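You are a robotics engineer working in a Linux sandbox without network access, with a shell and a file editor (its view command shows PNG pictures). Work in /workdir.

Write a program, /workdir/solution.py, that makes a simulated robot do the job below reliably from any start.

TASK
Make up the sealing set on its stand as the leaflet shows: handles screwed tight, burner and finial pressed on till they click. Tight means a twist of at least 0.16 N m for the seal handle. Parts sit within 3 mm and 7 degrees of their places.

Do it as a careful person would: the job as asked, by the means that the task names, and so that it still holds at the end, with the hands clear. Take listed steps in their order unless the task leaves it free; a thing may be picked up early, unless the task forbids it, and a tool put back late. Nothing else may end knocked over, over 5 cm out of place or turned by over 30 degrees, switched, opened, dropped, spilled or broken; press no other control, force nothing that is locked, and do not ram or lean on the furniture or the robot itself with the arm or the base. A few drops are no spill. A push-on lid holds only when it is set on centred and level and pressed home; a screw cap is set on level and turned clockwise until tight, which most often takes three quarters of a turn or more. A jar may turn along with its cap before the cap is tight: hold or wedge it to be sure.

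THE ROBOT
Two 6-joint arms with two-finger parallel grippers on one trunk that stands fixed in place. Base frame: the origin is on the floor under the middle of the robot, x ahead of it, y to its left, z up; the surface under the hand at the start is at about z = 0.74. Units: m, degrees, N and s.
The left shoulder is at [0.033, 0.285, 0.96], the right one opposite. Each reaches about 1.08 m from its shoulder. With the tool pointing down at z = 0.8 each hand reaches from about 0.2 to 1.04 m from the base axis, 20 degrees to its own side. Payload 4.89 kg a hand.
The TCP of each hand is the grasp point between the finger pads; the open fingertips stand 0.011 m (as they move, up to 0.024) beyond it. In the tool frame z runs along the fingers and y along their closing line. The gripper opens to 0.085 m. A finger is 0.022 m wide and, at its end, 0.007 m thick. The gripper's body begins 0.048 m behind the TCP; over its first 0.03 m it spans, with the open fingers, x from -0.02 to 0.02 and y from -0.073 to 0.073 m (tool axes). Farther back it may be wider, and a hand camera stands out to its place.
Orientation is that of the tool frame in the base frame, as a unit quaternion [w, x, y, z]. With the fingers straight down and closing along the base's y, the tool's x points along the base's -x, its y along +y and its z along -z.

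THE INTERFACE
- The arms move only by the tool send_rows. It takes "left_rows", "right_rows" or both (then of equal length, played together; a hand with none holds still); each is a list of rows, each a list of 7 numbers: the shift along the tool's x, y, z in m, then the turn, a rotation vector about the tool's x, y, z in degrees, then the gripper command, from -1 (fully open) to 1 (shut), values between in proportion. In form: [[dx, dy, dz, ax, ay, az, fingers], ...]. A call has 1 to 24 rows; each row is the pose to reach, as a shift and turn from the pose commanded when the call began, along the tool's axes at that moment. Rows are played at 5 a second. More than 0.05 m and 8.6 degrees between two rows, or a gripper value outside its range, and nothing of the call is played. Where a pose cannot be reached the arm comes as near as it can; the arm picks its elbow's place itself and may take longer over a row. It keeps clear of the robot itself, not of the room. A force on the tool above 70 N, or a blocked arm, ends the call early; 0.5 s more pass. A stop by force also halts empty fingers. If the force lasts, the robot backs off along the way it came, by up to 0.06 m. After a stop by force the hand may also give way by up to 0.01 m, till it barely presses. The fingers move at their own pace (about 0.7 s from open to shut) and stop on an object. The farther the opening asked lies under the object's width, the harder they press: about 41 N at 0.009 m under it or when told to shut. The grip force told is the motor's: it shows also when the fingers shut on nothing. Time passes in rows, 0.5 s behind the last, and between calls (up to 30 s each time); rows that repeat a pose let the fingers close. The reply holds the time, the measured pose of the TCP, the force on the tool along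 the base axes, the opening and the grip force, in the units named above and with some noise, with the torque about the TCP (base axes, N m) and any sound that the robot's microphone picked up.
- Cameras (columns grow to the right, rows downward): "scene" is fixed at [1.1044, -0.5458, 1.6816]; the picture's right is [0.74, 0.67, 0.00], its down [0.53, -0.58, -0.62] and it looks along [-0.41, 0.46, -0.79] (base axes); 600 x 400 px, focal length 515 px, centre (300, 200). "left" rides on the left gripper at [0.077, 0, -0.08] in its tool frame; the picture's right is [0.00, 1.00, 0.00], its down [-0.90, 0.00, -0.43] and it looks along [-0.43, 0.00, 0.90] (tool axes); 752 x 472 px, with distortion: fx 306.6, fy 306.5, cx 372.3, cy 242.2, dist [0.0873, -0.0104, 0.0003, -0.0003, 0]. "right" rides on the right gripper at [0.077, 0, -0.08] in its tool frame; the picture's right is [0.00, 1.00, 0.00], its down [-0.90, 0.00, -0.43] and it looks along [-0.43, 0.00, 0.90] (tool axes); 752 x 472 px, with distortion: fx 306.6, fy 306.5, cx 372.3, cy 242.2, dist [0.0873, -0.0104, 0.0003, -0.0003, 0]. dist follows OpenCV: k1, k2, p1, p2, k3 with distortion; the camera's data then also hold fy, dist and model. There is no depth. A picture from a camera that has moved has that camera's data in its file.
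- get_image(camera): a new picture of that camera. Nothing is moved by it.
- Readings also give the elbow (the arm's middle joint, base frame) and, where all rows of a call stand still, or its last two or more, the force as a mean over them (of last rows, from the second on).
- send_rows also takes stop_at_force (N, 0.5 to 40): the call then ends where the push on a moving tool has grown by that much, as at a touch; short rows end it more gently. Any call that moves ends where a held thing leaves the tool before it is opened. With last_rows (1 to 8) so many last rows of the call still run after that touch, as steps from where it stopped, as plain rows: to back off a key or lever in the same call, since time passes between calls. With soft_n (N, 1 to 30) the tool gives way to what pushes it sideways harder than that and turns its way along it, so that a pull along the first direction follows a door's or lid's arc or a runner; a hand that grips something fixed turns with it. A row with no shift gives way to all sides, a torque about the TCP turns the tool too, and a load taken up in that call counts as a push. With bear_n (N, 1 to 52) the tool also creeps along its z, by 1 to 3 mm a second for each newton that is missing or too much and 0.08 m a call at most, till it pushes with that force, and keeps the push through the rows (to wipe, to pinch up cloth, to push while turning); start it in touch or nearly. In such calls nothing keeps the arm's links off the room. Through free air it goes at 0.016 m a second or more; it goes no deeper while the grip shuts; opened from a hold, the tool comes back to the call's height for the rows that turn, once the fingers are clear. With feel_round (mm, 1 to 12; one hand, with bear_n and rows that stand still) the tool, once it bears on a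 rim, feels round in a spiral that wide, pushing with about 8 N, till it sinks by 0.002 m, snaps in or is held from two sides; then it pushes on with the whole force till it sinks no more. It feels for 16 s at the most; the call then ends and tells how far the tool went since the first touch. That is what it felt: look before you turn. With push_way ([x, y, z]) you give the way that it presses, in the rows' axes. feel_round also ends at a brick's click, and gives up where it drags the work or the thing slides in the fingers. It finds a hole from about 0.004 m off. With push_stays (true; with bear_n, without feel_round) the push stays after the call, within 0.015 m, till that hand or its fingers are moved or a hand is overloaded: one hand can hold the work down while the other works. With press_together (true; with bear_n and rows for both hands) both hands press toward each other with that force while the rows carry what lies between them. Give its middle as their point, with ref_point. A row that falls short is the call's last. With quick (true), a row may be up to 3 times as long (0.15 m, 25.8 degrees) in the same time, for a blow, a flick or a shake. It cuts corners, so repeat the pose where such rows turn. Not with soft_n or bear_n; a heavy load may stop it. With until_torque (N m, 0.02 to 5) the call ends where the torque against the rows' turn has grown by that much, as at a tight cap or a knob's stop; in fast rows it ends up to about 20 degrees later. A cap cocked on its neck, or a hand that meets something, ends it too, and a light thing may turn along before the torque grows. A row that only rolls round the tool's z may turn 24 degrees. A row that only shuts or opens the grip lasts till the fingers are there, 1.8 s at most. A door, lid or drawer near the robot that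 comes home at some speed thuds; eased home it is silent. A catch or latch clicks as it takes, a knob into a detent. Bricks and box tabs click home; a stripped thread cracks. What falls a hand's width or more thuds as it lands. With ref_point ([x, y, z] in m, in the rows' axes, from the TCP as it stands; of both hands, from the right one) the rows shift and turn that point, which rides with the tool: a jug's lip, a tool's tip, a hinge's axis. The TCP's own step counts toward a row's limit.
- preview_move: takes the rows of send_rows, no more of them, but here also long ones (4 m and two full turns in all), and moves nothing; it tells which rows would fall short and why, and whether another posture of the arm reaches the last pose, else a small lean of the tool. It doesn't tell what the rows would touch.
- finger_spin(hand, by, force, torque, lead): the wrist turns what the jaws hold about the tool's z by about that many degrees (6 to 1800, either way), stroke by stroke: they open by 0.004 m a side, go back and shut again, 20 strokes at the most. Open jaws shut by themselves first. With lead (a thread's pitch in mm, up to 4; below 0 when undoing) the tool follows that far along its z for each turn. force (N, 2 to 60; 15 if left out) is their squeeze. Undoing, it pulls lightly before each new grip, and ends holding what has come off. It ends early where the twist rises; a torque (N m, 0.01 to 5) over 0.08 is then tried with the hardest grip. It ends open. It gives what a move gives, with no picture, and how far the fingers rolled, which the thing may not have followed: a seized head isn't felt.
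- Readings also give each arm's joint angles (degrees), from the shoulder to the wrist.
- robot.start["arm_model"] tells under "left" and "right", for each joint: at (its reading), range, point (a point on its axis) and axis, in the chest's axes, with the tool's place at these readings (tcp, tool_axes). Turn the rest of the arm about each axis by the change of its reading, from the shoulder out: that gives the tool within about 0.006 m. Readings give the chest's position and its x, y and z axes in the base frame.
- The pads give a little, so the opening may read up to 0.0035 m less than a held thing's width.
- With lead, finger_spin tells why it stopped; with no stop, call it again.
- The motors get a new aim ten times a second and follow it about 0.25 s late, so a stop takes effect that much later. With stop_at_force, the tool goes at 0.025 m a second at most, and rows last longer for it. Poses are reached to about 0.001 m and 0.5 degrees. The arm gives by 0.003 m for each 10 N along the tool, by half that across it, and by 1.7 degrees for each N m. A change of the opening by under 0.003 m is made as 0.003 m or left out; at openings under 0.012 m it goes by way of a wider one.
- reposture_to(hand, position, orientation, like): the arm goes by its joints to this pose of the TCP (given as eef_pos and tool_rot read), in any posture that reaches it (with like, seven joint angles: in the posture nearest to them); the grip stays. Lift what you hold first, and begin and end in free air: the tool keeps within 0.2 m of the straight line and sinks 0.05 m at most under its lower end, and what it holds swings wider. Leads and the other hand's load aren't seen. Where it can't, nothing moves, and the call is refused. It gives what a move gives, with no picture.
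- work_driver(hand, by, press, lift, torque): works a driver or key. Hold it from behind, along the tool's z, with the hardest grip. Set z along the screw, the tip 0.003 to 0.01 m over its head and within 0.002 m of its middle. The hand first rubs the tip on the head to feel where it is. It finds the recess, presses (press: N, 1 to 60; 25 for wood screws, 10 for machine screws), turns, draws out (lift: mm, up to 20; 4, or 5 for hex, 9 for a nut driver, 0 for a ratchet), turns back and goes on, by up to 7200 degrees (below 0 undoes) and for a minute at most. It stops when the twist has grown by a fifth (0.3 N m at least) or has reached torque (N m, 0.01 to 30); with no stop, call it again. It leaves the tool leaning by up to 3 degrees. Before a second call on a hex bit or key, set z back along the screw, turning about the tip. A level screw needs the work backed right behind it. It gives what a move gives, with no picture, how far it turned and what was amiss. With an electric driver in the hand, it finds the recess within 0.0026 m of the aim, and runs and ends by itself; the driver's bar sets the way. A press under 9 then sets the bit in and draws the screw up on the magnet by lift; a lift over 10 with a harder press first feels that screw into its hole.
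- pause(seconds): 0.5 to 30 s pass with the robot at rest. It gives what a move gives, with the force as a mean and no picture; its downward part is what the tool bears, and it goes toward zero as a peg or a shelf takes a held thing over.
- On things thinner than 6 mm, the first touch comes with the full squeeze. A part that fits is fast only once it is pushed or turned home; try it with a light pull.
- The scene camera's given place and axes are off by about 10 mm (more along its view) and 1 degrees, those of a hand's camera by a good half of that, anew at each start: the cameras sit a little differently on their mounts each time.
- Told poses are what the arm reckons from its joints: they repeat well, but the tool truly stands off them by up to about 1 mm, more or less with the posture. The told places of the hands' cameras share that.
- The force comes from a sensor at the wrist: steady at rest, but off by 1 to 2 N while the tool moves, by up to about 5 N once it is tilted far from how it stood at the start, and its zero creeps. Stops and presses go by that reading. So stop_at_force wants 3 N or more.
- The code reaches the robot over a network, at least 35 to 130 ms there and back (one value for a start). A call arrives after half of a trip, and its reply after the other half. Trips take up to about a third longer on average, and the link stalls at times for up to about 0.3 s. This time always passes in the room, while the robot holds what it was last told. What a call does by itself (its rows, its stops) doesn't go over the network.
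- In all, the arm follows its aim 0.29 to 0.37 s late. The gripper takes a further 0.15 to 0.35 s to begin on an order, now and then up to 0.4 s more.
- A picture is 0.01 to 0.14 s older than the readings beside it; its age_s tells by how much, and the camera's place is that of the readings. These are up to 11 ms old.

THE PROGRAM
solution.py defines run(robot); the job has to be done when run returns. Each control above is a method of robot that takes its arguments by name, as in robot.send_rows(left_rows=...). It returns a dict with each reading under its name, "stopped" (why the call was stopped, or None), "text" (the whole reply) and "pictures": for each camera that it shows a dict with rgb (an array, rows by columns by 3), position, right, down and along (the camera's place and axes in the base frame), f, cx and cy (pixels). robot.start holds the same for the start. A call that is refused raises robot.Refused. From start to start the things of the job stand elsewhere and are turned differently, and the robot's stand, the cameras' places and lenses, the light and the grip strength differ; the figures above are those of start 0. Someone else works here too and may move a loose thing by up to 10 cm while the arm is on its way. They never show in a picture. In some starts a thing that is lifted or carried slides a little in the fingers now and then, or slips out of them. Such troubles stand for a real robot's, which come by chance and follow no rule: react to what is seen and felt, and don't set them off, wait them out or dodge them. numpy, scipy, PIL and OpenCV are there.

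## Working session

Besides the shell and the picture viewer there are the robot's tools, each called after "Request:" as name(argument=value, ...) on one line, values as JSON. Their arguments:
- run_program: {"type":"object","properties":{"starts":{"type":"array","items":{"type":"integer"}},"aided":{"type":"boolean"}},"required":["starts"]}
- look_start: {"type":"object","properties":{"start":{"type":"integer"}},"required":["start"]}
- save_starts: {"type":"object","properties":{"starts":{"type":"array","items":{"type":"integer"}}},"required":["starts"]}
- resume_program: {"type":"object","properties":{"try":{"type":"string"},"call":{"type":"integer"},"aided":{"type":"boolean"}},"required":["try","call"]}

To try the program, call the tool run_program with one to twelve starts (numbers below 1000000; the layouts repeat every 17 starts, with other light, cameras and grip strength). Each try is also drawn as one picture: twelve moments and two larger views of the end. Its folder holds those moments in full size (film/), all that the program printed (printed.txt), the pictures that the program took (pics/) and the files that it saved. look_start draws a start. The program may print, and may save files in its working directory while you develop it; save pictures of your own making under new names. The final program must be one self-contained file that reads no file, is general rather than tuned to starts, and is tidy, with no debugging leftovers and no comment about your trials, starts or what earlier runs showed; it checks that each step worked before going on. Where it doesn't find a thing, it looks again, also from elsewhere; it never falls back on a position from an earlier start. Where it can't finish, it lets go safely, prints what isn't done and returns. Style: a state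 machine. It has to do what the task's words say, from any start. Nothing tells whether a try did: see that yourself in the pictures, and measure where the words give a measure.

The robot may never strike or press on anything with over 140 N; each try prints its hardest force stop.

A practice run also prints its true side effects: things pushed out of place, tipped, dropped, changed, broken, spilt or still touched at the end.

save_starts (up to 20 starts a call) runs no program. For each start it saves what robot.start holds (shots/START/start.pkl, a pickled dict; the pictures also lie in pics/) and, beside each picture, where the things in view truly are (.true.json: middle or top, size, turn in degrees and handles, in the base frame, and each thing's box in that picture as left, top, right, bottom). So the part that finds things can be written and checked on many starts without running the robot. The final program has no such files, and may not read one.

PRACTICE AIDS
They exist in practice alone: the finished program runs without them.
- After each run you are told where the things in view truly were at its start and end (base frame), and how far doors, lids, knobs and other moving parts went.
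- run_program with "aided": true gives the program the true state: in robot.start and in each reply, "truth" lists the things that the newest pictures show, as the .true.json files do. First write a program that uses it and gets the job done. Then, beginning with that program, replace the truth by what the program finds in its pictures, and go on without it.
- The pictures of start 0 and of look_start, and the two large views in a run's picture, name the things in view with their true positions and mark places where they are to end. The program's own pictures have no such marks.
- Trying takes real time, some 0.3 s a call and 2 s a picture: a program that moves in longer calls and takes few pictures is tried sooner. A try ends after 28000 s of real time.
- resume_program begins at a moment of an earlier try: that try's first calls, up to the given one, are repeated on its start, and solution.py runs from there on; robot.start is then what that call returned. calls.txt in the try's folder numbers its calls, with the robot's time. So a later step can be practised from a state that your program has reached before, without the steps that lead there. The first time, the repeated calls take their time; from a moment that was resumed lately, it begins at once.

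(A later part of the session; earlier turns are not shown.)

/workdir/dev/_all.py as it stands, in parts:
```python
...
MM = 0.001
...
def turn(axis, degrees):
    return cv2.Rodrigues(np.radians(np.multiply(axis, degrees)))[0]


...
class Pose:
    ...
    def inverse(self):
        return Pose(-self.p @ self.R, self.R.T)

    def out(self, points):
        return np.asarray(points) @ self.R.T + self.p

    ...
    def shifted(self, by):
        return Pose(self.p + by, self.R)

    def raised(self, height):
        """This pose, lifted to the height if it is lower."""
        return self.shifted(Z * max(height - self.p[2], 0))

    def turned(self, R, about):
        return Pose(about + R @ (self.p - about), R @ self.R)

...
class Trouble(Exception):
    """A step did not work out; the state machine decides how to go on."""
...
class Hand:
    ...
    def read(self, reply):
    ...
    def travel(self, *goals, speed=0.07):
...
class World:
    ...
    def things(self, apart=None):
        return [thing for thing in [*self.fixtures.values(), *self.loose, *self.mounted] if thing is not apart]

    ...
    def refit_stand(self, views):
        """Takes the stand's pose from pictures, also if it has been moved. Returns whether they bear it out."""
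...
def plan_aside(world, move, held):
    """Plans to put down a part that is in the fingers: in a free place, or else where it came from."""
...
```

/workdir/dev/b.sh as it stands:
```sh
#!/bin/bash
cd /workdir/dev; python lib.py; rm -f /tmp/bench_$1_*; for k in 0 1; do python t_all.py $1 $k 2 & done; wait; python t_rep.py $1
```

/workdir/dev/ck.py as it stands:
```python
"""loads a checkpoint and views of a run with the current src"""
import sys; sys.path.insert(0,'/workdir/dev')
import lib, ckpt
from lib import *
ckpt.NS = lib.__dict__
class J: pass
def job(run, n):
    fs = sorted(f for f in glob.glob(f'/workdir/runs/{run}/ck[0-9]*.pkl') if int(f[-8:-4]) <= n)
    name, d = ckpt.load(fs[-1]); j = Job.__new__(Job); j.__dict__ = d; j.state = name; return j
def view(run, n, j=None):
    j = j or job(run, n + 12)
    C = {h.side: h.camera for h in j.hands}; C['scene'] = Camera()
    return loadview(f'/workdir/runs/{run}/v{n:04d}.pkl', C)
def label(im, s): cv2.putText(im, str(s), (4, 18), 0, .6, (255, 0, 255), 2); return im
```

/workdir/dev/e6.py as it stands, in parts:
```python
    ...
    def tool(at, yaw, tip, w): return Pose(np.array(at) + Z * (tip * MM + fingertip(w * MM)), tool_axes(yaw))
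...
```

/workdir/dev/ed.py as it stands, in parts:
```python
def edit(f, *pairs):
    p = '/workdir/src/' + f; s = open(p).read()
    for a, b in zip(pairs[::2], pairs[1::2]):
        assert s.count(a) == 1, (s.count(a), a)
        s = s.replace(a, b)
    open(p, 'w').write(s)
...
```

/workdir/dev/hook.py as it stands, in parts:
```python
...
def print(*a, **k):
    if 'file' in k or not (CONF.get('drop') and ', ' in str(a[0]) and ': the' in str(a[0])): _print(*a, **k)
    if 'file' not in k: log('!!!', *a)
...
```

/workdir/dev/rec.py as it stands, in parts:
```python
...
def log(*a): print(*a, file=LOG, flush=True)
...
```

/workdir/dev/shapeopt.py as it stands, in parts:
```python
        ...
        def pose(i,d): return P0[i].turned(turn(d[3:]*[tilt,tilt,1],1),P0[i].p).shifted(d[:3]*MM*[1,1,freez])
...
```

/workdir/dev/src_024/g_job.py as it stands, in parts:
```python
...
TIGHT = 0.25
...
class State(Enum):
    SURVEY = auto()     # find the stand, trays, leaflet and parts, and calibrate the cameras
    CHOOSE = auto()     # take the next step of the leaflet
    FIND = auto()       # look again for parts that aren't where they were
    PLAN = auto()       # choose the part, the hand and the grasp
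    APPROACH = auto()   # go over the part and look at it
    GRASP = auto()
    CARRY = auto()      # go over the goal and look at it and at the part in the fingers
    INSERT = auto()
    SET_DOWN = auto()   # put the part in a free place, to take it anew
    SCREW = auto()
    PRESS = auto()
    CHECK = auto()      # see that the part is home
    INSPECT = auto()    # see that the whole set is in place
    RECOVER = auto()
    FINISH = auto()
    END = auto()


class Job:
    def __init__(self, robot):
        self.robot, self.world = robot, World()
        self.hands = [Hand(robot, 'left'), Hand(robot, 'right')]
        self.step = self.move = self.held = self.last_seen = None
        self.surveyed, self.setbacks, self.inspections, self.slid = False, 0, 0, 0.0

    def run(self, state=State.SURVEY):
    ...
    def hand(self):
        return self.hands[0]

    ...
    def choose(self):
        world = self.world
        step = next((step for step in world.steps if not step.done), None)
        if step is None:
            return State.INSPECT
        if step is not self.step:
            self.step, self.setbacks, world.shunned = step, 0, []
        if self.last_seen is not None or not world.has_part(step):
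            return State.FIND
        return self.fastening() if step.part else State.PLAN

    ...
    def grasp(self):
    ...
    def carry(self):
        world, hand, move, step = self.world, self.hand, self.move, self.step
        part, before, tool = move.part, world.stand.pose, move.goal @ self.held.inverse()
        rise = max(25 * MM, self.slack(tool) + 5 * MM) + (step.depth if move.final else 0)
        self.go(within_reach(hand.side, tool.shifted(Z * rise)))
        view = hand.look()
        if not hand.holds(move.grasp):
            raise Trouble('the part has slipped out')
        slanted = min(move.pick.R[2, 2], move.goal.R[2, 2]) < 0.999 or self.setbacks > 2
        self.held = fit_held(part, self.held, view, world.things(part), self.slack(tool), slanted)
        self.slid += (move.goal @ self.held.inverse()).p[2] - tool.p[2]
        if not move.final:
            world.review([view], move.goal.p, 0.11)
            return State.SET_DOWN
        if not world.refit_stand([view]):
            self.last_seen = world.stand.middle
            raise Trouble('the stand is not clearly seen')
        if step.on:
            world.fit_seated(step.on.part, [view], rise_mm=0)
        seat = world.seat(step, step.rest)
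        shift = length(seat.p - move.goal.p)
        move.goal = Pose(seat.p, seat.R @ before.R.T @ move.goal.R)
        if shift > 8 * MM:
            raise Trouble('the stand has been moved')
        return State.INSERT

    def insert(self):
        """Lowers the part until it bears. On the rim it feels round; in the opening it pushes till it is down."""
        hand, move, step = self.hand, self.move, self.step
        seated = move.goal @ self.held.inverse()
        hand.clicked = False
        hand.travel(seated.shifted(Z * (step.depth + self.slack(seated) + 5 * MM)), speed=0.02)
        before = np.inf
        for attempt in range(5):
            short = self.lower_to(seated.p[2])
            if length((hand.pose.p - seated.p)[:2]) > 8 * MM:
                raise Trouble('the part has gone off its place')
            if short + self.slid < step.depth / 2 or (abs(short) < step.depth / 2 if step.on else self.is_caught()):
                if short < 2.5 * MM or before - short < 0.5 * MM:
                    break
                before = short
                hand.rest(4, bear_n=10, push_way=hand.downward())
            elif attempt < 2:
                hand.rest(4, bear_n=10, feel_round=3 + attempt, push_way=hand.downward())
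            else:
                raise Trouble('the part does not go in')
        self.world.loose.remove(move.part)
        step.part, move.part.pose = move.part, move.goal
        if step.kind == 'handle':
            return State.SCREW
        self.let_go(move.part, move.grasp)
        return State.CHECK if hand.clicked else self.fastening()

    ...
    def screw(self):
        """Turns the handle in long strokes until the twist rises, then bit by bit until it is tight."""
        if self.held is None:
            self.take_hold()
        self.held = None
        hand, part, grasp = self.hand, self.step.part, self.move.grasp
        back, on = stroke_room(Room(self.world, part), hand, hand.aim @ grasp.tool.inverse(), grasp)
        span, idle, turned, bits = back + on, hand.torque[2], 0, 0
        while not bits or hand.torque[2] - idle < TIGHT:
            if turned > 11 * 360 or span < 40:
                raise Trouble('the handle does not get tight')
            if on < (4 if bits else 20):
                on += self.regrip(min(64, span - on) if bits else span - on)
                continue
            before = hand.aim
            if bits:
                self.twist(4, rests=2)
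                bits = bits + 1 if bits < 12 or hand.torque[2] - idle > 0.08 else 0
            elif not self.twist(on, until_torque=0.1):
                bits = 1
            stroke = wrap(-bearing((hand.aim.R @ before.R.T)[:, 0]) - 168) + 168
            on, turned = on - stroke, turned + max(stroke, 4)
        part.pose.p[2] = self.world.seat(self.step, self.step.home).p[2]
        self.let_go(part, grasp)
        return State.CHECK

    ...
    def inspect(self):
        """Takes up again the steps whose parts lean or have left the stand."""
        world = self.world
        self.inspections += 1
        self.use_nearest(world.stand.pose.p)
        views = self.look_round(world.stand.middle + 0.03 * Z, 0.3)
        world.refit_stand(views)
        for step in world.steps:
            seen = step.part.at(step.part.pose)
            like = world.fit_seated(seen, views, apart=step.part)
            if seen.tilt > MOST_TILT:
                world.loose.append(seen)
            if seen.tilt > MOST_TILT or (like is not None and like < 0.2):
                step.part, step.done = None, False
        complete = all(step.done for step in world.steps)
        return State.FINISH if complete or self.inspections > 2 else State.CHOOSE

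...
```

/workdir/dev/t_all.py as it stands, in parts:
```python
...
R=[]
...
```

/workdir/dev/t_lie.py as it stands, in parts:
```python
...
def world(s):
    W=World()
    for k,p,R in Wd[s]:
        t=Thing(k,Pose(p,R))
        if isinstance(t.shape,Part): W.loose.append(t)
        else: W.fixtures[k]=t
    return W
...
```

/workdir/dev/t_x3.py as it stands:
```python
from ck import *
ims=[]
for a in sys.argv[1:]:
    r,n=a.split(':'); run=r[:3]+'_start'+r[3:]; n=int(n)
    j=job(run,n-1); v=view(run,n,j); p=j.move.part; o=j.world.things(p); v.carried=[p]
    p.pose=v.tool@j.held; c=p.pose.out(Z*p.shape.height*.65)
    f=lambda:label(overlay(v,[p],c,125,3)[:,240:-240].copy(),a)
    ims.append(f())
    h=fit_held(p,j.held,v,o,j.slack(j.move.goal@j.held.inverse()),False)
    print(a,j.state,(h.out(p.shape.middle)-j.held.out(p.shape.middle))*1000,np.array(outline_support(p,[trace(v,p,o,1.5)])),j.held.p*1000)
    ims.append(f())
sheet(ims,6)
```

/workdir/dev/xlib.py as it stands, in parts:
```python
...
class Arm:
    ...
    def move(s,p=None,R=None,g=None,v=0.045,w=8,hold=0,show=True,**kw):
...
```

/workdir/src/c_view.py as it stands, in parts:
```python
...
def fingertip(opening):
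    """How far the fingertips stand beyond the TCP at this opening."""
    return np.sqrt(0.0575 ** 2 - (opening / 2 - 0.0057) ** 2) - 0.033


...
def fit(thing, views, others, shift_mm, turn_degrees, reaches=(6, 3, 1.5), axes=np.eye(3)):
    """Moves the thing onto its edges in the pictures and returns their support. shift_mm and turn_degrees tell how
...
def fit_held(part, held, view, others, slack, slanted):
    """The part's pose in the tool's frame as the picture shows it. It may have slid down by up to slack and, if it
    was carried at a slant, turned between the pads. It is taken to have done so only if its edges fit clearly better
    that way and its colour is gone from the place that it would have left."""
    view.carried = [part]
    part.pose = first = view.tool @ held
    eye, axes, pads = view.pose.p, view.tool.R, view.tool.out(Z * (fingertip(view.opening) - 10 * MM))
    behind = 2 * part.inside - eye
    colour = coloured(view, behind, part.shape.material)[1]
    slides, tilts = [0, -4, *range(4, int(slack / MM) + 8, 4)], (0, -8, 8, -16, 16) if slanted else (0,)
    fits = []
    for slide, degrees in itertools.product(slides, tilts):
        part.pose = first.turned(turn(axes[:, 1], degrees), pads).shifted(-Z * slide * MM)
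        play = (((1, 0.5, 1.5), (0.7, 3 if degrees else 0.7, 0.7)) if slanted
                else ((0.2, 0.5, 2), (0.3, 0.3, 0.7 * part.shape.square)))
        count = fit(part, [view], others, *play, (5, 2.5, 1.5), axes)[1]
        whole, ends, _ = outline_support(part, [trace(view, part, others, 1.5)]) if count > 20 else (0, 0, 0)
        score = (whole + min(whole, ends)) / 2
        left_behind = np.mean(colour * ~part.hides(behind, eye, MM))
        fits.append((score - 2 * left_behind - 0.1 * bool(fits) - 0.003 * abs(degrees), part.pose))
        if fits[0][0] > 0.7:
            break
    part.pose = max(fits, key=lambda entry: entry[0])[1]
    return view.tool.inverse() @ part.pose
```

```bash
cd /workdir && python - <<'E'
import re,glob,collections
C=collections.Counter(); 
for f in sorted(glob.glob('runs/01[6-9]_*/log.txt')+glob.glob('runs/02*/log.txt')):
    L=open(f).read()
    for m in re.finditer(r'== INSERT \[([^]]*)\] after call (\d+)\n((?:[# ].*\n)*)(.*)',L):
        k=re.sub(r' \d.*|green |red ','',m[1]); fr=m[3].count('feel_round'); C[k,'n']+=1
        if fr or '!!!' in m[4]: C[k,'fr']+=1; print(f[5:-8],m[1],m[2],re.findall(r'short (\S+) slid (\S+)',m[3]),m[4][-22:] if '!!!' in m[4] else '')
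print(sorted(C.items()))
E
grep -c 'plan_step.*open 1[26].6' runs/02[1-4]*/log.txt | grep -v ':0'; for r in 1510 1511; do grep -A40 '!!! ferrule.*shut to' runs/024_start$r/log.txt | grep -m1 '  ferrule \['; done; cd dev;  sed -i 's/\[:,240:-240\]/[150:-150,150:-150]/; s/sheet(ims,6)/sheet(ims,4)/' t_x3.py; python t_x3.py 0241505:75 0241505:278
```

```text
016_start21 baton 1 (red) 413 [('15.0', '0.5'), ('1.1', '0.5')] 
016_start27 die 3 74 [('13.5', '0.4'), ('-0.6', '0.4')] 
016_start32 die 2 60 [('12.0', '0.1'), ('-0.3', '0.1')] 
018_start116 die 3 76 [('13.5', '0.2'), ('0.3', '0.2')] 
018_start116 baton 4 (blue) 420 [('13.3', '-0.1'), ('0.6', '-0.1')] 
018_start26 handle 2 184 [('3.8', '-0.9'), ('-0.1', '-0.9')] 
018_start28 handle 1 128 [('4.9', '-1.0'), ('0.6', '-1.0')] 
018_start28 handle 3 248 [('4.4', '-1.2'), ('0.5', '-1.2')] 
018_start28 finial 377 [('7.0', '0.7'), ('0.3', '0.7')] 
018_start28 baton 1 (red) 406 [('9.5', '4.4'), ('-3.4', '4.4')] 
018_start28 baton 2 (red) 424 [('12.7', '1.2'), ('-0.5', '1.2')] 
018_start44 die 1 50 [('12.7', '0.6'), ('-0.0', '0.6')] 
018_start44 die 3 81 [('13.5', '0.2'), ('0.2', '0.2')] 
019_start20 die 1 65 [('13.4', '-0.4'), ('0.6', '-0.4')] 
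019_start20 handle 3 234 [('3.8', '-0.4'), ('-0.1', '-0.4')] 
019_start20 lamp 277 [('12.9', '-0.4'), ('0.2', '-0.4')] 
019_start20 baton 3 (green) 421 [('15.6', '-2.4'), ('2.8', '-2.4'), ('2.8', '-2.4')] 
019_start20 baton 4 (blue) 442 [('15.0', '-0.6'), ('1.4', '-0.6')] 
019_start24 baton 1 (red) 367 [('14.2', '-1.3'), ('1.3', '-1.3')] 
019_start24 baton 3 (green) 398 [('15.9', '-2.7'), ('3.3', '-2.7'), ('3.3', '-2.7')] 
019_start33 die 2 77 [('13.7', '-0.1'), ('1.2', '-0.1')] 
019_start33 finial 382 [('8.0', '-0.0'), ('1.0', '-0.0')] 
019_start33 baton 2 (red) 422 [('13.7', '-0.4'), ('0.7', '-0.4')] 
019_start33 baton 3 (green) 440 [('13.8', '-0.3'), ('1.2', '-0.3')] 
019_start33 baton 4 (blue) 458 [('16.1', '-1.1'), ('1.9', '-1.1')] 
020_start34 die 2 81 [('13.8', '0.1'), ('0.8', '0.1')] 
020_start34 lamp 488 [('22.2', '0.8')] e part has slipped out
020_start34 finial 677 [('7.5', '-0.7'), ('1.4', '-0.7')] 
020_start35 die 2 97 [('12.7', '-0.1'), ('0.0', '-0.1')] 
020_start35 lamp 497 [('18.5', '6.4')] e part has slipped out
020_start35 green spool 661 [('44.9', '-0.0'), ('1.3', '-0.0')] 
020_start35 red spool 695 [('29.8', '0.1'), ('0.8', '0.1')] 
020_start36 die 1 66 [('15.9', '-0.2'), ('2.2', '-0.2')] 
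020_start36 die 2 101 [('30.8', '0.0'), ('30.7', '0.0'), ('30.8', '0.0')] he part does not go in
020_start36 die 2 136 [('37.9', '-0.1'), ('37.2', '-0.1'), ('36.9', '-0.1')] he part does not go in
020_start36 die 2 167 [('38.0', '-0.3'), ('37.9', '-0.3'), ('38.1', '-0.3')] he part does not go in
020_start36 die 2 198 [('37.8', '-0.3'), ('37.8', '-0.3'), ('37.8', '-0.3')] he part does not go in
020_start36 die 2 229 [('36.8', '0.8'), ('36.4', '0.8'), ('36.7', '0.8')] he part does not go in
020_start36 die 2 260 [('37.2', '-0.5'), ('36.8', '-0.5'), ('36.7', '-0.5')] he part does not go in
020_start36 handle 1 379 [('5.3', '-0.2'), ('1.9', '-0.2')] 
020_start36 handle 3 463 [('4.2', '-0.1'), ('0.5', '-0.1')] 
020_start36 baton 3 (green) 812 [('14.3', '-1.2'), ('14.2', '-1.2'), ('0.5', '-1.2')] 
020_start36 baton 4 (blue) 883 [('16.1', '0.1'), ('3.9', '0.1'), ('3.9', '0.1')] 
020_start42 die 2 62 [('13.4', '-0.4'), ('0.5', '-0.4')] 
020_start42 snuffer 672 [('9.2', '3.8'), ('9.1', '3.8'), ('10.3', '3.8')] he part does not go in
021_start30 baton 2 (red) 361 [('11.7', '0.8'), ('-0.3', '0.8')] 
021_start30 baton 3 (green) 379 [('15.0', '-1.7'), ('14.8', '-1.7'), ('2.0', '-1.7')] 
021_start30 baton 4 (blue) 402 [('14.5', '-2.2'), ('2.7', '-2.2'), ('2.7', '-2.2')] 
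021_start37 baton 2 (red) 390 [('7.9', '7.6'), ('-6.0', '7.6')] 
021_start39 handle 2 286 [('2.9', '0.2'), ('-1.0', '0.2')] 
021_start39 baton 4 (blue) 551 [('14.5', '-2.2'), ('1.3', '-2.2')] 
022_start1003 die 1 50 [('13.2', '-0.1'), ('0.4', '-0.1')] 
022_start1003 red spool 336 [('28.1', '-0.9'), ('0.8', '-0.9')] 
022_start1003 baton 3 (green) 402 [('-2.9', '16.5'), ('-16.5', '16.5')] 
022_start1004 handle 3 234 [('4.1', '0.1'), ('-0.1', '0.1')] 
022_start1005 baton 1 (red) 377 [('13.9', '-0.8'), ('1.7', '-0.8')] 
022_start1005 baton 3 (green) 408 [('14.5', '-1.4'), ('1.5', '-1.4')] 
022_start1007 baton 1 (red) 396 [('11.8', '1.0'), ('-0.7', '1.0')] 
022_start1007 baton 4 (blue) 440 [('-5.6', '19.8'), ('-19.5', '19.8')] 
022_start1008 green spool 497 [('44.7', '-0.7'), ('0.9', '-0.7')] 
022_start1008 baton 3 (green) 582 [('16.4', '-3.0'), ('3.5', '-3.0'), ('3.5', '-3.0')] 
022_start1010 baton 1 (red) 392 [('9.5', '3.3'), ('-3.0', '3.3')] 
022_start1010 baton 2 (red) 410 [('-4.0', '16.9'), ('-17.1', '16.9')] 
022_start1010 baton 3 (green) 430 [('12.0', '-0.0'), ('-0.5', '-0.0')] 
022_start1011 die 3 75 [('12.9', '0.1'), ('0.5', '0.1')] 
022_start1011 baton 3 (green) 458 [('14.8', '-1.6'), ('2.5', '-1.6'), ('2.5', '-1.6')] 
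022_start1012 die 3 75 [('12.5', '-0.4'), ('-0.3', '-0.4')] 
022_start1012 finial 354 [('5.8', '-0.4'), ('-0.4', '-0.4')] 
022_start1012 baton 2 (red) 407 [('13.6', '-1.0'), ('1.1', '-1.0')] 
022_start1012 baton 3 (green) 425 [('16.8', '-3.1'), ('2.7', '-3.1'), ('2.7', '-3.1')] 
022_start1013 handle 2 212 [('4.0', '-0.7'), ('0.4', '-0.7')] 
022_start1013 finial 388 [('6.5', '0.1'), ('-0.6', '0.1')] 
022_start1013 baton 1 (red) 423 [('-1.7', '17.8'), ('-16.0', '17.8')] 
022_start1013 baton 2 (red) 442 [('12.3', '0.8'), ('-1.0', '0.8')] 
022_start1013 baton 4 (blue) 473 [('12.5', '1.0'), ('-0.7', '1.0')] 
022_start1014 baton 3 (green) 431 [('15.8', '-1.6'), ('1.9', '-1.6')] 
022_start1014 baton 4 (blue) 449 [('-6.7', '20.3'), ('-20.9', '20.3')] 
022_start1017 baton 4 (blue) 412 [('15.3', '-1.6'), ('1.4', '-1.6')] 
023_start1003 green spool 501 [('44.0', '-0.2'), ('-0.1', '-0.2')] 
023_start1003 baton 3 (green) 585 [('14.6', '-1.1'), ('1.6', '-1.1')] 
023_start1003 baton 4 (blue) 603 [('14.8', '-1.0'), ('1.3', '-1.0')] 
023_start1004 handle 3 240 [('5.1', '2.4'), ('1.2', '2.4')] 
023_start1004 baton 3 (green) 600 [('14.4', '-1.3'), ('12.1', '-1.3'), ('5.2', '-1.3'), ('4.5', '-1.3'), ('4.4', '-1.3')] 
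023_start1005 die 1 50 [('13.4', '0.6'), ('0.4', '0.6')] 
023_start1005 finial 472 [('5.9', '0.3'), ('-0.2', '0.3')] 
023_start1007 die 1 50 [('13.7', '1.1'), ('0.1', '1.1')] 
023_start1007 die 3 81 [('12.8', '0.0'), ('0.2', '0.0')] 
023_start1007 baton 1 (red) 519 [('12.8', '-0.4'), ('0.6', '-0.4')] 
023_start1007 baton 2 (red) 537 [('13.8', '-0.9'), ('0.8', '-0.9')] 
023_start1007 baton 3 (green) 555 [('16.0', '-0.6'), ('1.9', '-0.6')] 
023_start1007 baton 4 (blue) 616 [('5.7', '9.5'), ('5.4', '9.5'), ('5.3', '9.5')] he part does not go in
023_start1007 baton 4 (blue) 635 [('5.7', '9.5'), ('5.8', '9.5'), ('5.7', '9.5')] he part does not go in
023_start1009 die 2 63 [('12.9', '-0.2'), ('0.1', '-0.2')] 
023_start1011 die 1 49 [('13.7', '0.5'), ('1.0', '0.5')] 
023_start1011 finial 383 [('9.3', '0.2'), ('8.6', '0.2'), ('3.3', '0.2'), ('3.3', '0.2')] 
023_start1011 baton 4 (blue) 1088 [('13.9', '-1.2'), ('1.5', '-1.2')] 
023_start1012 die 2 79 [('13.1', '-0.3'), ('-0.2', '-0.3')] 
023_start1012 finial 432 [('5.7', '-0.6'), ('0.1', '-0.6')] 
023_start1012 baton 2 (red) 508 [('12.1', '-0.6'), ('-2.4', '-0.6')] 
023_start1012 baton 4 (blue) 539 [('15.4', '-2.1'), ('2.5', '-2.1')] 
023_start1014 snuffer 468 [('14.4', '-1.5'), ('4.1', '-1.5'), ('3.0', '-1.5'), ('3.0', '-1.5')] 
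023_start1014 baton 3 (green) 749 [('15.4', '-1.7'), ('2.2', '-1.7')] 
024_start1496 handle 1 128 [('4.3', '-0.8'), ('0.1', '-0.8')] 
024_start1496 red spool 342 [('27.4', '-0.4'), ('0.0', '-0.4')] 
024_start1496 finial 360 [('6.7', '-0.2'), ('-0.1', '-0.2')] 
024_start1496 baton 2 (red) 400 [('15.7', '-2.7'), ('2.9', '-2.7'), ('2.9', '-2.7')] 
024_start1496 baton 3 (green) 420 [('18.3', '-4.0'), ('4.1', '-4.0'), ('4.1', '-4.0')] 
024_start1496 baton 4 (blue) 440 [('17.2', '-3.9'), ('3.8', '-3.9'), ('3.8', '-3.9')] 
024_start1498 die 2 63 [('15.1', '0.4'), ('1.4', '0.4')] 
024_start1498 handle 2 173 [('4.3', '0.3'), ('0.9', '0.3')] 
024_start1498 handle 3 239 [('5.1', '0.1'), ('1.3', '0.1')] 
024_start1498 lamp 282 [('14.5', '0.6'), ('1.4', '0.6')] 
024_start1499 baton 3 (green) 401 [('8.1', '6.4'), ('8.0', '6.4'), ('8.1', '6.4')] he part does not go in
024_start1499 baton 3 (green) 420 [('7.8', '6.4'), ('7.9', '6.4'), ('-6.2', '6.4')] has gone off its place
024_start1502 handle 3 233 [('5.0', '-0.8'), ('1.4', '-0.8')] 
024_start1502 lamp 276 [('13.1', '-0.4'), ('0.9', '-0.4')] 
024_start1502 burner 294 [('6.4', '-0.5'), ('-0.1', '-0.5')] 
024_start1502 baton 2 (red) 403 [('9.8', '3.0'), ('-2.5', '3.0')] 
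024_start1504 die 2 62 [('13.1', '0.0'), ('0.2', '0.0')] 
024_start1504 baton 1 (red) 377 [('14.5', '-1.5'), ('1.6', '-1.5')] 
024_start1504 baton 2 (red) 395 [('10.1', '3.7'), ('-4.0', '3.7')] 
024_start1504 baton 4 (blue) 426 [('14.4', '-1.7'), ('1.6', '-1.7')] 
024_start1505 die 3 75 [('13.1', '0.3'), ('12.6', '0.3'), ('11.6', '0.3')] he part does not go in
024_start1505 die 3 94 [('12.1', '0.1'), ('11.3', '0.1'), ('11.0', '0.1')] he part does not go in
024_start1505 handle 2 278 [('5.8', '12.2')] e part has slipped out
024_start1505 baton 4 (blue) 574 [('13.3', '-0.7'), ('0.7', '-0.7')] 
024_start1506 die 3 76 [('13.6', '-0.4'), ('0.6', '-0.4')] 
024_start1506 green spool 337 [('43.8', '-0.3'), ('0.2', '-0.3')] 
024_start1506 baton 1 (red) 398 [('13.5', '-0.8'), ('1.2', '-0.8')] 
024_start1506 baton 3 (green) 429 [('15.7', '-1.9'), ('2.1', '-1.9')] 
024_start1506 baton 4 (blue) 447 [('15.4', '-1.5'), ('1.7', '-1.5')] 
024_start1508 die 1 49 [('14.0', '0.4'), ('1.3', '0.4')] 
024_start1508 die 2 68 [('13.7', '3.7'), ('0.6', '3.7')] 
024_start1508 handle 2 178 [('-5.1', '17.0'), ('-5.2', '17.0'), ('-6.1', '17.0')] he part does not go in
024_start1508 handle 2 190 [('8.7', '14.9'), ('8.2', '14.9'), ('7.2', '14.9')] he part does not go in
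024_start1509 die 3 76 [('12.7', '0.2'), ('-0.4', '0.2')] 
024_start1509 baton 3 (green) 392 [('15.3', '-1.5'), ('2.2', '-1.5')] 
024_start1509 baton 4 (blue) 410 [('14.6', '-1.0'), ('1.6', '-1.0')] 
024_start1510 die 2 63 [('12.8', '-0.1'), ('0.3', '-0.1')] 
024_start1510 baton 2 (red) 404 [('10.7', '3.0'), ('-3.0', '3.0')] 
024_start1510 baton 4 (blue) 435 [('11.9', '1.1'), ('-0.7', '1.1')] 
024_start1511 handle 2 183 [('4.9', '-0.5'), ('1.0', '-0.5')] 
024_start1511 handle 3 238 [('4.7', '-0.0'), ('1.2', '-0.0')] 
024_start1511 baton 2 (red) 401 [('15.0', '-0.7'), ('2.3', '-0.7')] 
024_start1511 baton 3 (green) 419 [('17.9', '-2.3'), ('3.7', '-2.3'), ('3.7', '-2.3')] 
024_start1511 baton 4 (blue) 439 [('16.2', '-2.2'), ('3.3', '-2.2'), ('3.3', '-2.2')] 
024_start1512 handle 1 129 [('3.5', '-0.5'), ('-0.4', '-0.5')] 
024_start1512 finial 378 [('7.2', '-0.4'), ('0.2', '-0.4')] 
024_start1512 baton 1 (red) 406 [('11.8', '0.9'), ('-0.9', '0.9')] 
024_start1512 baton 2 (red) 424 [('11.9', '0.7'), ('-0.6', '0.7')] 
[(('baton', 'fr'), 70), (('baton', 'n'), 187), (('burner', 'fr'), 1), (('burner', 'n'), 49), (('die', 'fr'), 35), (('die', 'n'), 163), (('ferrule', 'n'), 151), (('finial', 'fr'), 10), (('finial', 'n'), 45), (('handle', 'fr'), 20), (('handle', 'n'), 155), (('lamp', 'fr'), 5), (('lamp', 'n'), 52), (('snuffer', 'fr'), 2), (('snuffer', 'n'), 49), (('spool', 'fr'), 7), (('spool', 'n'), 95)]
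runs/021_start29/log.txt:1
runs/021_start39/log.txt:1
runs/022_start1008/log.txt:1
runs/022_start1011/log.txt:1
runs/022_start1012/log.txt:2
runs/023_start1003/log.txt:1
runs/023_start1005/log.txt:1
runs/023_start1011/log.txt:1
runs/023_start1012/log.txt:2
runs/023_start1014/log.txt:2
runs/024_start1498/log.txt:2
runs/024_start1504/log.txt:1
runs/024_start1505/log.txt:2
runs/024_start1508/log.txt:1
       ferrule [ 723.12 -286.85  745.  ] tilt 0.0 az 0 yaw 0.0
       ferrule [ 790.9  -347.24  745.  ] tilt 0.0 az 0 yaw 0.0
0241505:75 carry [ 0.01 -0.37  0.32] [0.7  0.7  0.57] [20.53  0.   55.11]
0241505:278 carry [ 0.04 -0.31 13.35] [0.77 0.94 0.73] [ 0.14  0.   68.9 ]
```

View /workdir/dev/img/t.png

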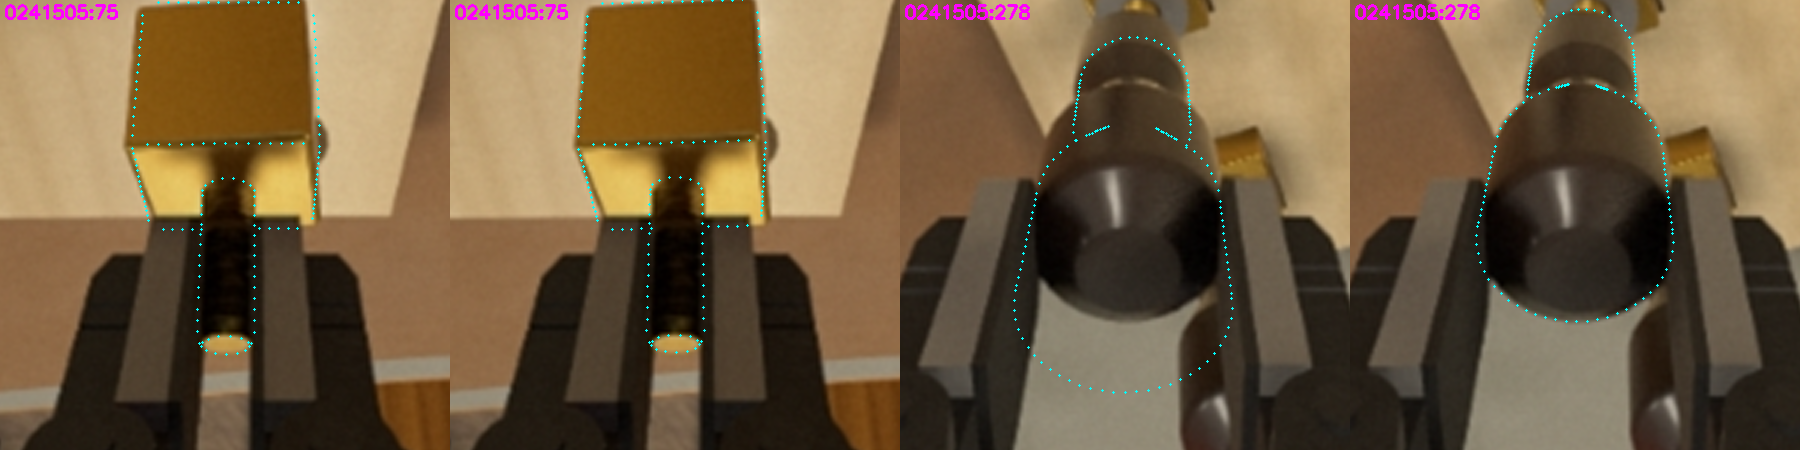

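```bash
cd /workdir/dev && cat > t_x4.py <<'E'
from ck import *
import re
for f in sorted(glob.glob('/workdir/runs/02[1-4]_*/log.txt')):
    L=open(f).read(); run=f.split('/')[-2]
    for m in re.finditer(r'plan_step.*(pitch \d+).*open 1[26].6 final True.*\n== APPROACH \[die.*\n(?:[# ].*\n)*== GRASP.*\n(?:#.*\n)*== CARRY \[([^]]*)\] after call (\d+)\n(?:#\d+ t=.*\n)*#(\d+) picture.*\n(?:   .*\n)*== INSERT.*\n((?:[# ].*\n)*)',L):
        n=int(m[4]); j=job(run,int(m[3])); v=view(run,n,j); p=j.move.part; o=j.world.things(p); v.carried=[p]
        print(run,m[1],n,re.findall(r'short (\S+)',m[5]))
        for play in (((.2,.5,2),(.3,.3,.7)),((.2,.5,2),(.3,.3,5)),((1,.5,1.5),(.7,1,5))):
            p.pose=v.tool@j.held; s=fit(p,[v],o,*play,(5,2.5,1.5),p.pose.R); d=(v.tool@j.held).inverse()@p.pose
            print('    ',d.p*1000,Rotation.from_matrix(d.R).as_rotvec(degrees=True),'%.2f'%s[0])
E
python t_x4.py; grep -A3 'settle.*die' ../runs/024_start1505/log.txt | grep -m12 'die' | cut -c1-100 | tail -5; grep -E '  die \[' ../runs/024_start1505/log.txt; grep 'plan_aside' ../runs/024_start1505/log.txt | head -1; grep -E '^#(8[2-9]|9[0-1]) ' ../runs/024_start1505/log.txt | sed "s/'push_way': [^}]*//" | cut -c1-200
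```

```text
021_start29 pitch 0 76 ['-0.8']
     [-0.12  0.38 -0.26] [-0.08  0.08  0.05] 0.71
     [-0.06 -0.12 -0.23] [-0.01  0.04 -3.15] 0.69
     [-0.64  0.09 -0.02] [-0.17  0.88 -1.87] 0.67
021_start39 pitch 15 50 ['-3.8']
     [-0.07 -0.16 -0.67] [-0.01  0.1   0.26] 0.57
     [-0.08 -0.08 -0.65] [0.01 0.14 1.04] 0.63
     [-1.15 -0.22  0.55] [0.54 0.3  1.31] 0.79
022_start1008 pitch 15 50 ['0.5']
     [-0.05  0.04  0.37] [ 0.19  0.1  -0.61] 0.80
     [-0.03 -0.08  0.36] [ 0.07  0.07 -1.65] 0.79
     [-0.11  0.07  0.07] [ 0.25  0.68 -0.91] 0.75
022_start1011 pitch 15 75 ['12.9', '0.5']
     [-0.04  0.01 -0.01] [-0.    0.06 -0.12] 0.74
     [-0.04 -0.03 -0.01] [-0.03  0.06 -0.36] 0.75
     [-0.1  -0.05 -0.04] [-0.19  0.31 -0.23] 0.75
022_start1012 pitch 15 62 ['-0.5']
     [-0.05 -0.18  0.47] [ 0.04  0.03 -0.13] 0.67
     [-0.04 -0.12  0.5 ] [0.01 0.01 0.47] 0.64
     [-1.71 -0.07  1.33] [0.08 1.61 0.61] 0.74
022_start1012 pitch 30 75 ['12.5', '-0.3']
     [-0.05 -0.17 -0.4 ] [-0.02  0.09 -0.14] 0.65
     [-0.08  0.22 -0.38] [0.02 0.09 1.77] 0.67
     [-1.7   0.15  0.51] [0.25 1.36 2.58] 0.90
023_start1003 pitch 15 88 ['13.1', '0.8']
     [ 0.05 -0.32  1.68] [ 0.06 -0.   -0.  ] 0.61
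     [ 0.06 -0.32  1.68] [ 0.06 -0.   -0.28] 0.62
     [ 2.36  0.23 -0.34] [ 0.51 -1.61  0.79] 0.74
023_start1005 pitch 15 85 ['0.4']
     [-0.07  0.24  0.39] [ 0.05  0.09 -0.51] 0.77
     [-0.13 -0.01  0.34] [-0.01  0.13 -2.13] 0.77
     [-0.42 -0.05  0.43] [-0.17  0.47 -2.18] 0.77
023_start1011 pitch 15 80 ['0.5']
     [0.   0.06 0.13] [ 0.04  0.01 -0.06] 0.74
     [0.   0.06 0.15] [ 0.03  0.01 -0.07] 0.75
     [ 0.09  0.08 -0.03] [0.05 0.12 0.01] 0.77
023_start1012 pitch 15 79 ['13.1', '-0.2']
     [-0.01  0.61  0.29] [ 0.18  0.02 -0.59] 0.67
     [-0.18 -0.05  0.12] [ 0.08  0.11 -5.03] 0.80
     [-0.85  0.01  0.56] [ 0.19  0.26 -4.98] 0.79
023_start1012 pitch 30 97 ['0.3']
     [-0.06 -0.18  0.45] [-0.05  0.09  0.03] 0.79
     [-0.11  0.12  0.42] [0.05 0.11 2.12] 0.81
     [-0.9   0.17  0.39] [0.19 1.31 2.18] 0.87
023_start1014 pitch 45 81 ['12.1', '11.6']
     [-0.04  0.14 -0.09] [ 0.11  0.05 -0.08] 0.77
     [-0.04  0.13 -0.09] [ 0.1   0.05 -0.17] 0.77
     [-0.19  0.26 -0.08] [0.53 0.24 0.05] 0.78
023_start1014 pitch 0 115 ['0.9']
     [ 0.05 -0.16 -0.39] [ 0.   -0.03  0.06] 0.68
     [ 0.05 -0.18 -0.37] [ 0.03 -0.02 -0.05] 0.72
     [ 0.22 -0.08 -0.72] [0.39 0.04 0.08] 0.74
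024_start1498 pitch 0 63 ['15.1', '1.4']
     [-0.01  0.38 -0.04] [-0.04  0.11  0.12] 0.68
     [ 0.01  0.41 -0.09] [-0.02  0.08  0.48] 0.69
     [ 0.33  0.2  -0.98] [-0.29  0.71 -0.03] 0.64
024_start1498 pitch 0 81 ['1.7']
     [-0.01  0.4   0.02] [-0.03  0.1   0.07] 0.71
     [-0.01  0.41  0.01] [-0.02  0.1   0.25] 0.71
     [ 0.34  0.22 -0.94] [-0.17  0.73 -0.33] 0.68
024_start1504 pitch 15 80 ['0.1']
     [-0.1  -0.15 -0.15] [-0.07  0.06 -0.  ] 0.78
     [-0.09 -0.33 -0.18] [-0.03  0.05 -0.77] 0.72
     [-0.57 -0.27  0.38] [-0.26 -0.07 -0.42] 0.80
024_start1505 pitch 15 62 ['0.1']
     [-0.17  0.16  0.13] [-0.01  0.14 -0.01] 0.77
     [-0.17  0.14  0.15] [-0.    0.14 -0.15] 0.76
     [-0.74  0.13  0.58] [-0.21  1.35  0.07] 0.77
024_start1505 pitch 30 75 ['13.1', '12.6', '11.6']
     [-0.03 -0.69 -0.32] [-0.16  0.03  0.71] 0.63
     [-0.06 -0.16 -0.16] [-0.07  0.05  4.91] 0.73
     [-0.41 -0.18  0.03] [-0.21  0.37  4.57] 0.75
024_start1508 pitch 0 49 ['14.0', '1.3']
     [ 0.01 -0.   -0.2 ] [ 0.05  0.08 -0.22] 0.67
     [ 0.   -0.22 -0.11] [ 0.05  0.06 -1.66] 0.75
     [ 0.11 -0.02 -0.63] [ 0.22  0.6  -0.83] 0.74
   settle 0.0s: die like 0.97 d=[-1.69 -0.44  0.  ] tilt 0
   settle 0.0s: die like 0.91 d=[-0.01  0.01  0.  ] tilt 0
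== GRASP [die 2] after call 56
   settle 0.0s: die like 0.88 d=[ 0.58 -0.18  0.  ] tilt 0
   settle 0.0s: die like 0.01 d=[ 0.83 -1.05  0.  ] tilt 180
       die [853.99 -22.81 745.  ] tilt 0.0 az 0 yaw 14.6
       die [ 875.97 -140.87  745.  ] tilt 0.0 az 0 yaw 17.0
       die [864.95 -81.74 745.  ] tilt 0.0 az 0 yaw 5.0
       die [871.5  295.37 740.  ] tilt 0.0 az 0 yaw 11.7
   plan_aside 0.5s: left cost 2.5 pitch 30 tip [ 3.  0. 37.] open 16.6 final False pick [ 874.29 -141.31  745.  ] tilt 0.0 az 0 yaw -73.2 goal [871.9  294.39 740.  ] tilt 0.0 az 0 yaw 0.0
#82 t=196.7 send_r l 6 {'stop_at_force': 4} p=[810.  181.8 824.9] F=[0.7, -0.1, 1.1] T=[-0.01, 0.1, -0.03] w=7.0/42.8 stopped in row 3 (left hand): the force on the tool changed by as much as was aske
#83 t=198.2 send_r l 4 {} p=[810.7 185.  825.3] F=[1.5, 0.9, -0.5] T=[-0.08, 0.27, -0.07] w=7.0/42.9
#84 t=199.8 send_r l 4 {} p=[810.3 179.8 825.5] F=[1.1, 0.4, -0.3] T=[-0.01, 0.26, -0.03] w=7.0/42.9
#85 t=201.3 send_r l 4 {} p=[810.2 182.3 825.5] F=[0.8, 0.6, -0.8] T=[-0.05, 0.16, -0.04] w=7.0/42.3
#86 t=218.7 send_r l 4 {'bear_n': 10, 'feel_round': 4, } p=[807.4 178.2 823.9] F=[3.3, 1.1, 4.6] T=[-0.09, 0.07, -0.05] w=7.0/42.7 the left tool went since the first touch: [-0.0025, -0.0039, -0.0011]
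#87 t=219.8 send_r l 5 {'stop_at_force': 4} p=[807.4 178.3 823.9] F=[1.0, 1.0, 0.2] T=[-0.09, 0.17, -0.06] w=7.0/43.0 stopped in row 2 (left hand): the force on the tool changed by as much as was aske
#88 t=221.3 send_r l 4 {} p=[806.8 180.3 824.6] F=[1.7, 1.4, -1.2] T=[-0.13, 0.26, -0.1] w=7.0/42.8
#89 t=222.8 send_r l 4 {} p=[806.8 176.2 824.5] F=[1.7, 1.1, -0.4] T=[-0.11, 0.32, -0.09] w=7.0/42.7
#90 t=224.4 send_r l 4 {} p=[806.4 178.3 824.5] F=[1.3, 0.7, -1.2] T=[-0.05, 0.2, -0.05] w=7.0/43.2
#91 t=225.6 send_r l 2 {} p=[806.4 178.2 824.4] F=[1.2, 0.7, -1.2] T=[-0.05, 0.19, -0.04] w=7.0/42.6
```

```bash
cd /workdir/dev && python - <<'E'
from ed import *
edit('c_view.py',
"""    was carried at a slant, turned between the pads. It is taken to have done so only if its edges fit clearly better
    that way and its colour is gone from the place that it would have left.\"\"\"""",
"""    was carried at a slant, turned between the pads. It is taken to have done so only if its edges fit clearly better
    that way and its colour is gone from the place that it would have left. A die's stud rolls between the pads.\"\"\"""",
"""    eye, axes, pads = view.pose.p, view.tool.R, view.tool.out(Z * (fingertip(view.opening) - 10 * MM))
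""",
"""    eye, pads = view.pose.p, view.tool.out(Z * (fingertip(view.opening) - 10 * MM))
    roll = 5 if part.kind == 'die' and view.opening < 15 * MM else 0.7 * part.shape.square
""",
"""first.turned(turn(axes[:, 1], degrees), pads)""","""first.turned(turn(view.tool.R[:, 1], degrees), pads)""",
"""        play = (((1, 0.5, 1.5), (0.7, 3 if degrees else 0.7, 0.7)) if slanted
                else ((0.2, 0.5, 2), (0.3, 0.3, 0.7 * part.shape.square)))
""",
"""        *play, axes = (((1, 0.5, 1.5), (0.7, 3 if degrees else 0.7, 0.7), view.tool.R) if slanted
                       else ((0.2, 0.5, 2), (0.3, 0.3, roll), first.R))
""")
edit('g_job.py',
"""        self.surveyed, self.setbacks, self.inspections, self.slid = False, 0, 0, 0.0
""",
"""        self.surveyed = self.inspection_due = False
        self.setbacks, self.inspections, self.slid = 0, 0, 0.0
""",
"""        if step is None:
            return State.INSPECT""",
"""        if step is None or self.inspection_due:
            return State.INSPECT""",
"""            return State.SET_DOWN
        if not world.refit_stand([view]):""",
"""            return State.SET_DOWN
        if self.slid > step.depth + 1.5 * MM:
            self.move = plan_aside(world, move, self.held)
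            return State.CARRY
        if not world.refit_stand([view]):""",
"""in the opening it pushes till it is down.\"\"\"""",
"""in the opening it pushes till it is down.
        A handle that sinks no further may hang on the thread already, so it is turned and not lifted.\"\"\"""",
"""            if short + self.slid < step.depth / 2 or""",
"""            if max(short, short + self.slid) < -8 * MM:
                self.inspection_due = True
                raise Trouble('what should carry the part is not there')
            if short + self.slid < step.depth / 2 or""",
"""            else:
                raise Trouble('the part does not go in')""",
"""            elif step.kind == 'handle' or hand.clicked:
                hand.travel(seated.shifted(Z * short))
                break
            else:
                raise Trouble('the part does not go in')""",
"""        while not bits or hand.torque[2] - idle < TIGHT:
            if turned > 11 * 360 or span < 40:
                raise Trouble('the handle does not get tight')
""",
"""        if span < 40:
            raise Trouble('there is no room to turn the handle')
        while not bits or hand.torque[2] - idle < TIGHT:
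            if turned > 11 * 360:
                self.held = hand.aim.inverse() @ (hand.aim @ grasp.tool.inverse()).raised(part.pose.p[2])
                self.step.part, self.slid = None, 0.0
                self.world.loose.append(part)
                raise Trouble('the handle does not take on the thread')
""",
"""    INSPECT = auto()    # see that the whole set is in place""",
"""    INSPECT = auto()    # see that all parts on the stand are still in place""",
"""        self.inspections += 1
""",
"""        self.inspections, self.inspection_due = self.inspections + 1, False
""",
"""        for step in world.steps:
            seen = step.part.at""",
"""        for step in [step for step in reversed(world.steps) if step.part]:
            seen = step.part.at""",
"self.inspections > 2","self.inspections > 3")
E
WHAT=h ./b.sh h2; cat t_insp.py; for k in 0 1; do python t_sv.py '02[24]_*' $k > /tmp/sv$k.txt & done; wait; cat /tmp/sv?.txt | cut -c1-100
```

```text
baton held 136 bias -0.4 |err| [0.4  1.27] sup [0.81 0.92 0.81] [('0221013', 423, 11.1, 1.8, ''), ('0231007', 519, 6.8, 0.2, ''), ('02137', 390, 3.4, 1.6, ''), ('0241499', 401, 0.2, 14.5, 'T')]
burner held 35 bias 0.8 |err| [0.39 1.09] sup [0.81 0.77 0.71] []
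die held 105 bias -0.3 |err| [0.37 1.12] sup [0.85 0.86 0.86] [('02139', 50, 0.7, -0.9, ''), ('0241505', 75, 0.1, 11.9, 'T')]
ferrule held 107 bias -0.2 |err| [0.25 0.75] sup [0.85 0.99 0.85] []
finial held 32 bias 0.0 |err| [0.41 0.88] sup [0.82 0.8  0.79] [('0231011', 383, 7.1, 3.5, ''), ('0241506', 368, -0.5, 1.9, '')]
handle held 109 bias -0.7 |err| [0.49 1.23] sup [0.87 0.89 0.85] [('02139', 130, 1.3, -0.5, ''), ('0241505', 278, 13.5, 18.0, 'T'), ('0241508', 178, 16.5, 10.9, 'T'), ('0241508', 237, -0.1, -44.4, ''), ('0241508', 493, -1.1, -45.6, ''), ('0241506', 237, 12.0, 9.2, '')]
lamp held 34 bias -0.5 |err| [0.28 0.89] sup [0.7  0.7  0.64] []
snuffer held 36 bias -0.3 |err| [0.26 0.81] sup [0.83 0.98 0.82] [('0231014', 468, -1.5, 1.5, '')]
spool held 68 bias -0.4 |err| [0.2  0.61] sup [0.83 0.96 0.83] []
"""fit_seated on the batons in all recorded inspections and second looks"""
from ck import *
import re
S=[]
for f in sorted(glob.glob('/workdir/runs/01[5-9]*/log.txt')+glob.glob('/workdir/runs/02[1-9]*/log.txt')):
    run=f.split('/')[-2]; L=open(f).read()
    for m in re.finditer(r'== (INSPECT|CHECK) \[baton.* after call (\d+)\n((?:[# ].*\n)*)',L):
        ns=[int(n) for n in re.findall(r'#(\d+) picture',m[3])][-3:]
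        if len(ns)<3: continue
        j=job(run,int(m[2])); W=j.world; V=[view(run,n,j) for n in ns]
        if m[1]=='INSPECT': W.refit_stand(V)
        for st in W.steps if m[1]=='INSPECT' else [j.step]:
            if 'baton' in st.kind and st.part:
                p=st.part.at(st.part.pose); l=W.fit_seated(p,V,apart=st.part) or 0; off=length((p.middle-W.seat(st,st.home).p)[:2])*1000; S.append((l,p.tilt,off))
                if p.tilt>.1 or l<.5 or off>1.5: print(run,m[1],st.name,'%.2f tilt %.1f off %.1f'%(l,p.tilt,off))
print(len(S),np.percentile(S,[0,5,50,95,100],axis=0))
022_start1003 18s 19 {} [('handle', 86)]
022_start1005 25s 19 {} [('handle', 86)]
022_start1008 26s 19 {} [('handle', 86)]
022_start1010 27s 19 {} [('handle', 86)]
022_start1012 21s 19 {} [('handle', 84)]
022_start1014 16s 19 {} [('handle', 86), ('handle', 86)]
024_start1496 19s 19 {} [('handle', 86)]
024_start1499 33s 19 {} []
024_start1504 26s 19 {} [('handle', 86)]
024_start1506 57s 19 {} [('handle', 86)]
024_start1509 9s 19 {} []
024_start1511 20s 19 {} [('handle', 86)]
022_start1004 22s 19 {} [('handle', 86)]
022_start1007 20s 19 {} [('handle', 86)]
022_start1009 32s 19 {} [('handle', 86)]
022_start1011 25s 19 {} [('handle', 86)]
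022_start1013 27s 19 {} [('handle', 86)]
022_start1017 12s 19 {} []
024_start1498 27s 19 {} [('handle', 86)]
024_start1502 25s 19 {} [('handle', 86)]
024_start1505 22s 19 {} [('handle', 86)]
024_start1508 28s 19 {} [('handle', 86)]
024_start1510 22s 19 {} []
024_start1512 38s 19 {} [('handle', 86)]
```

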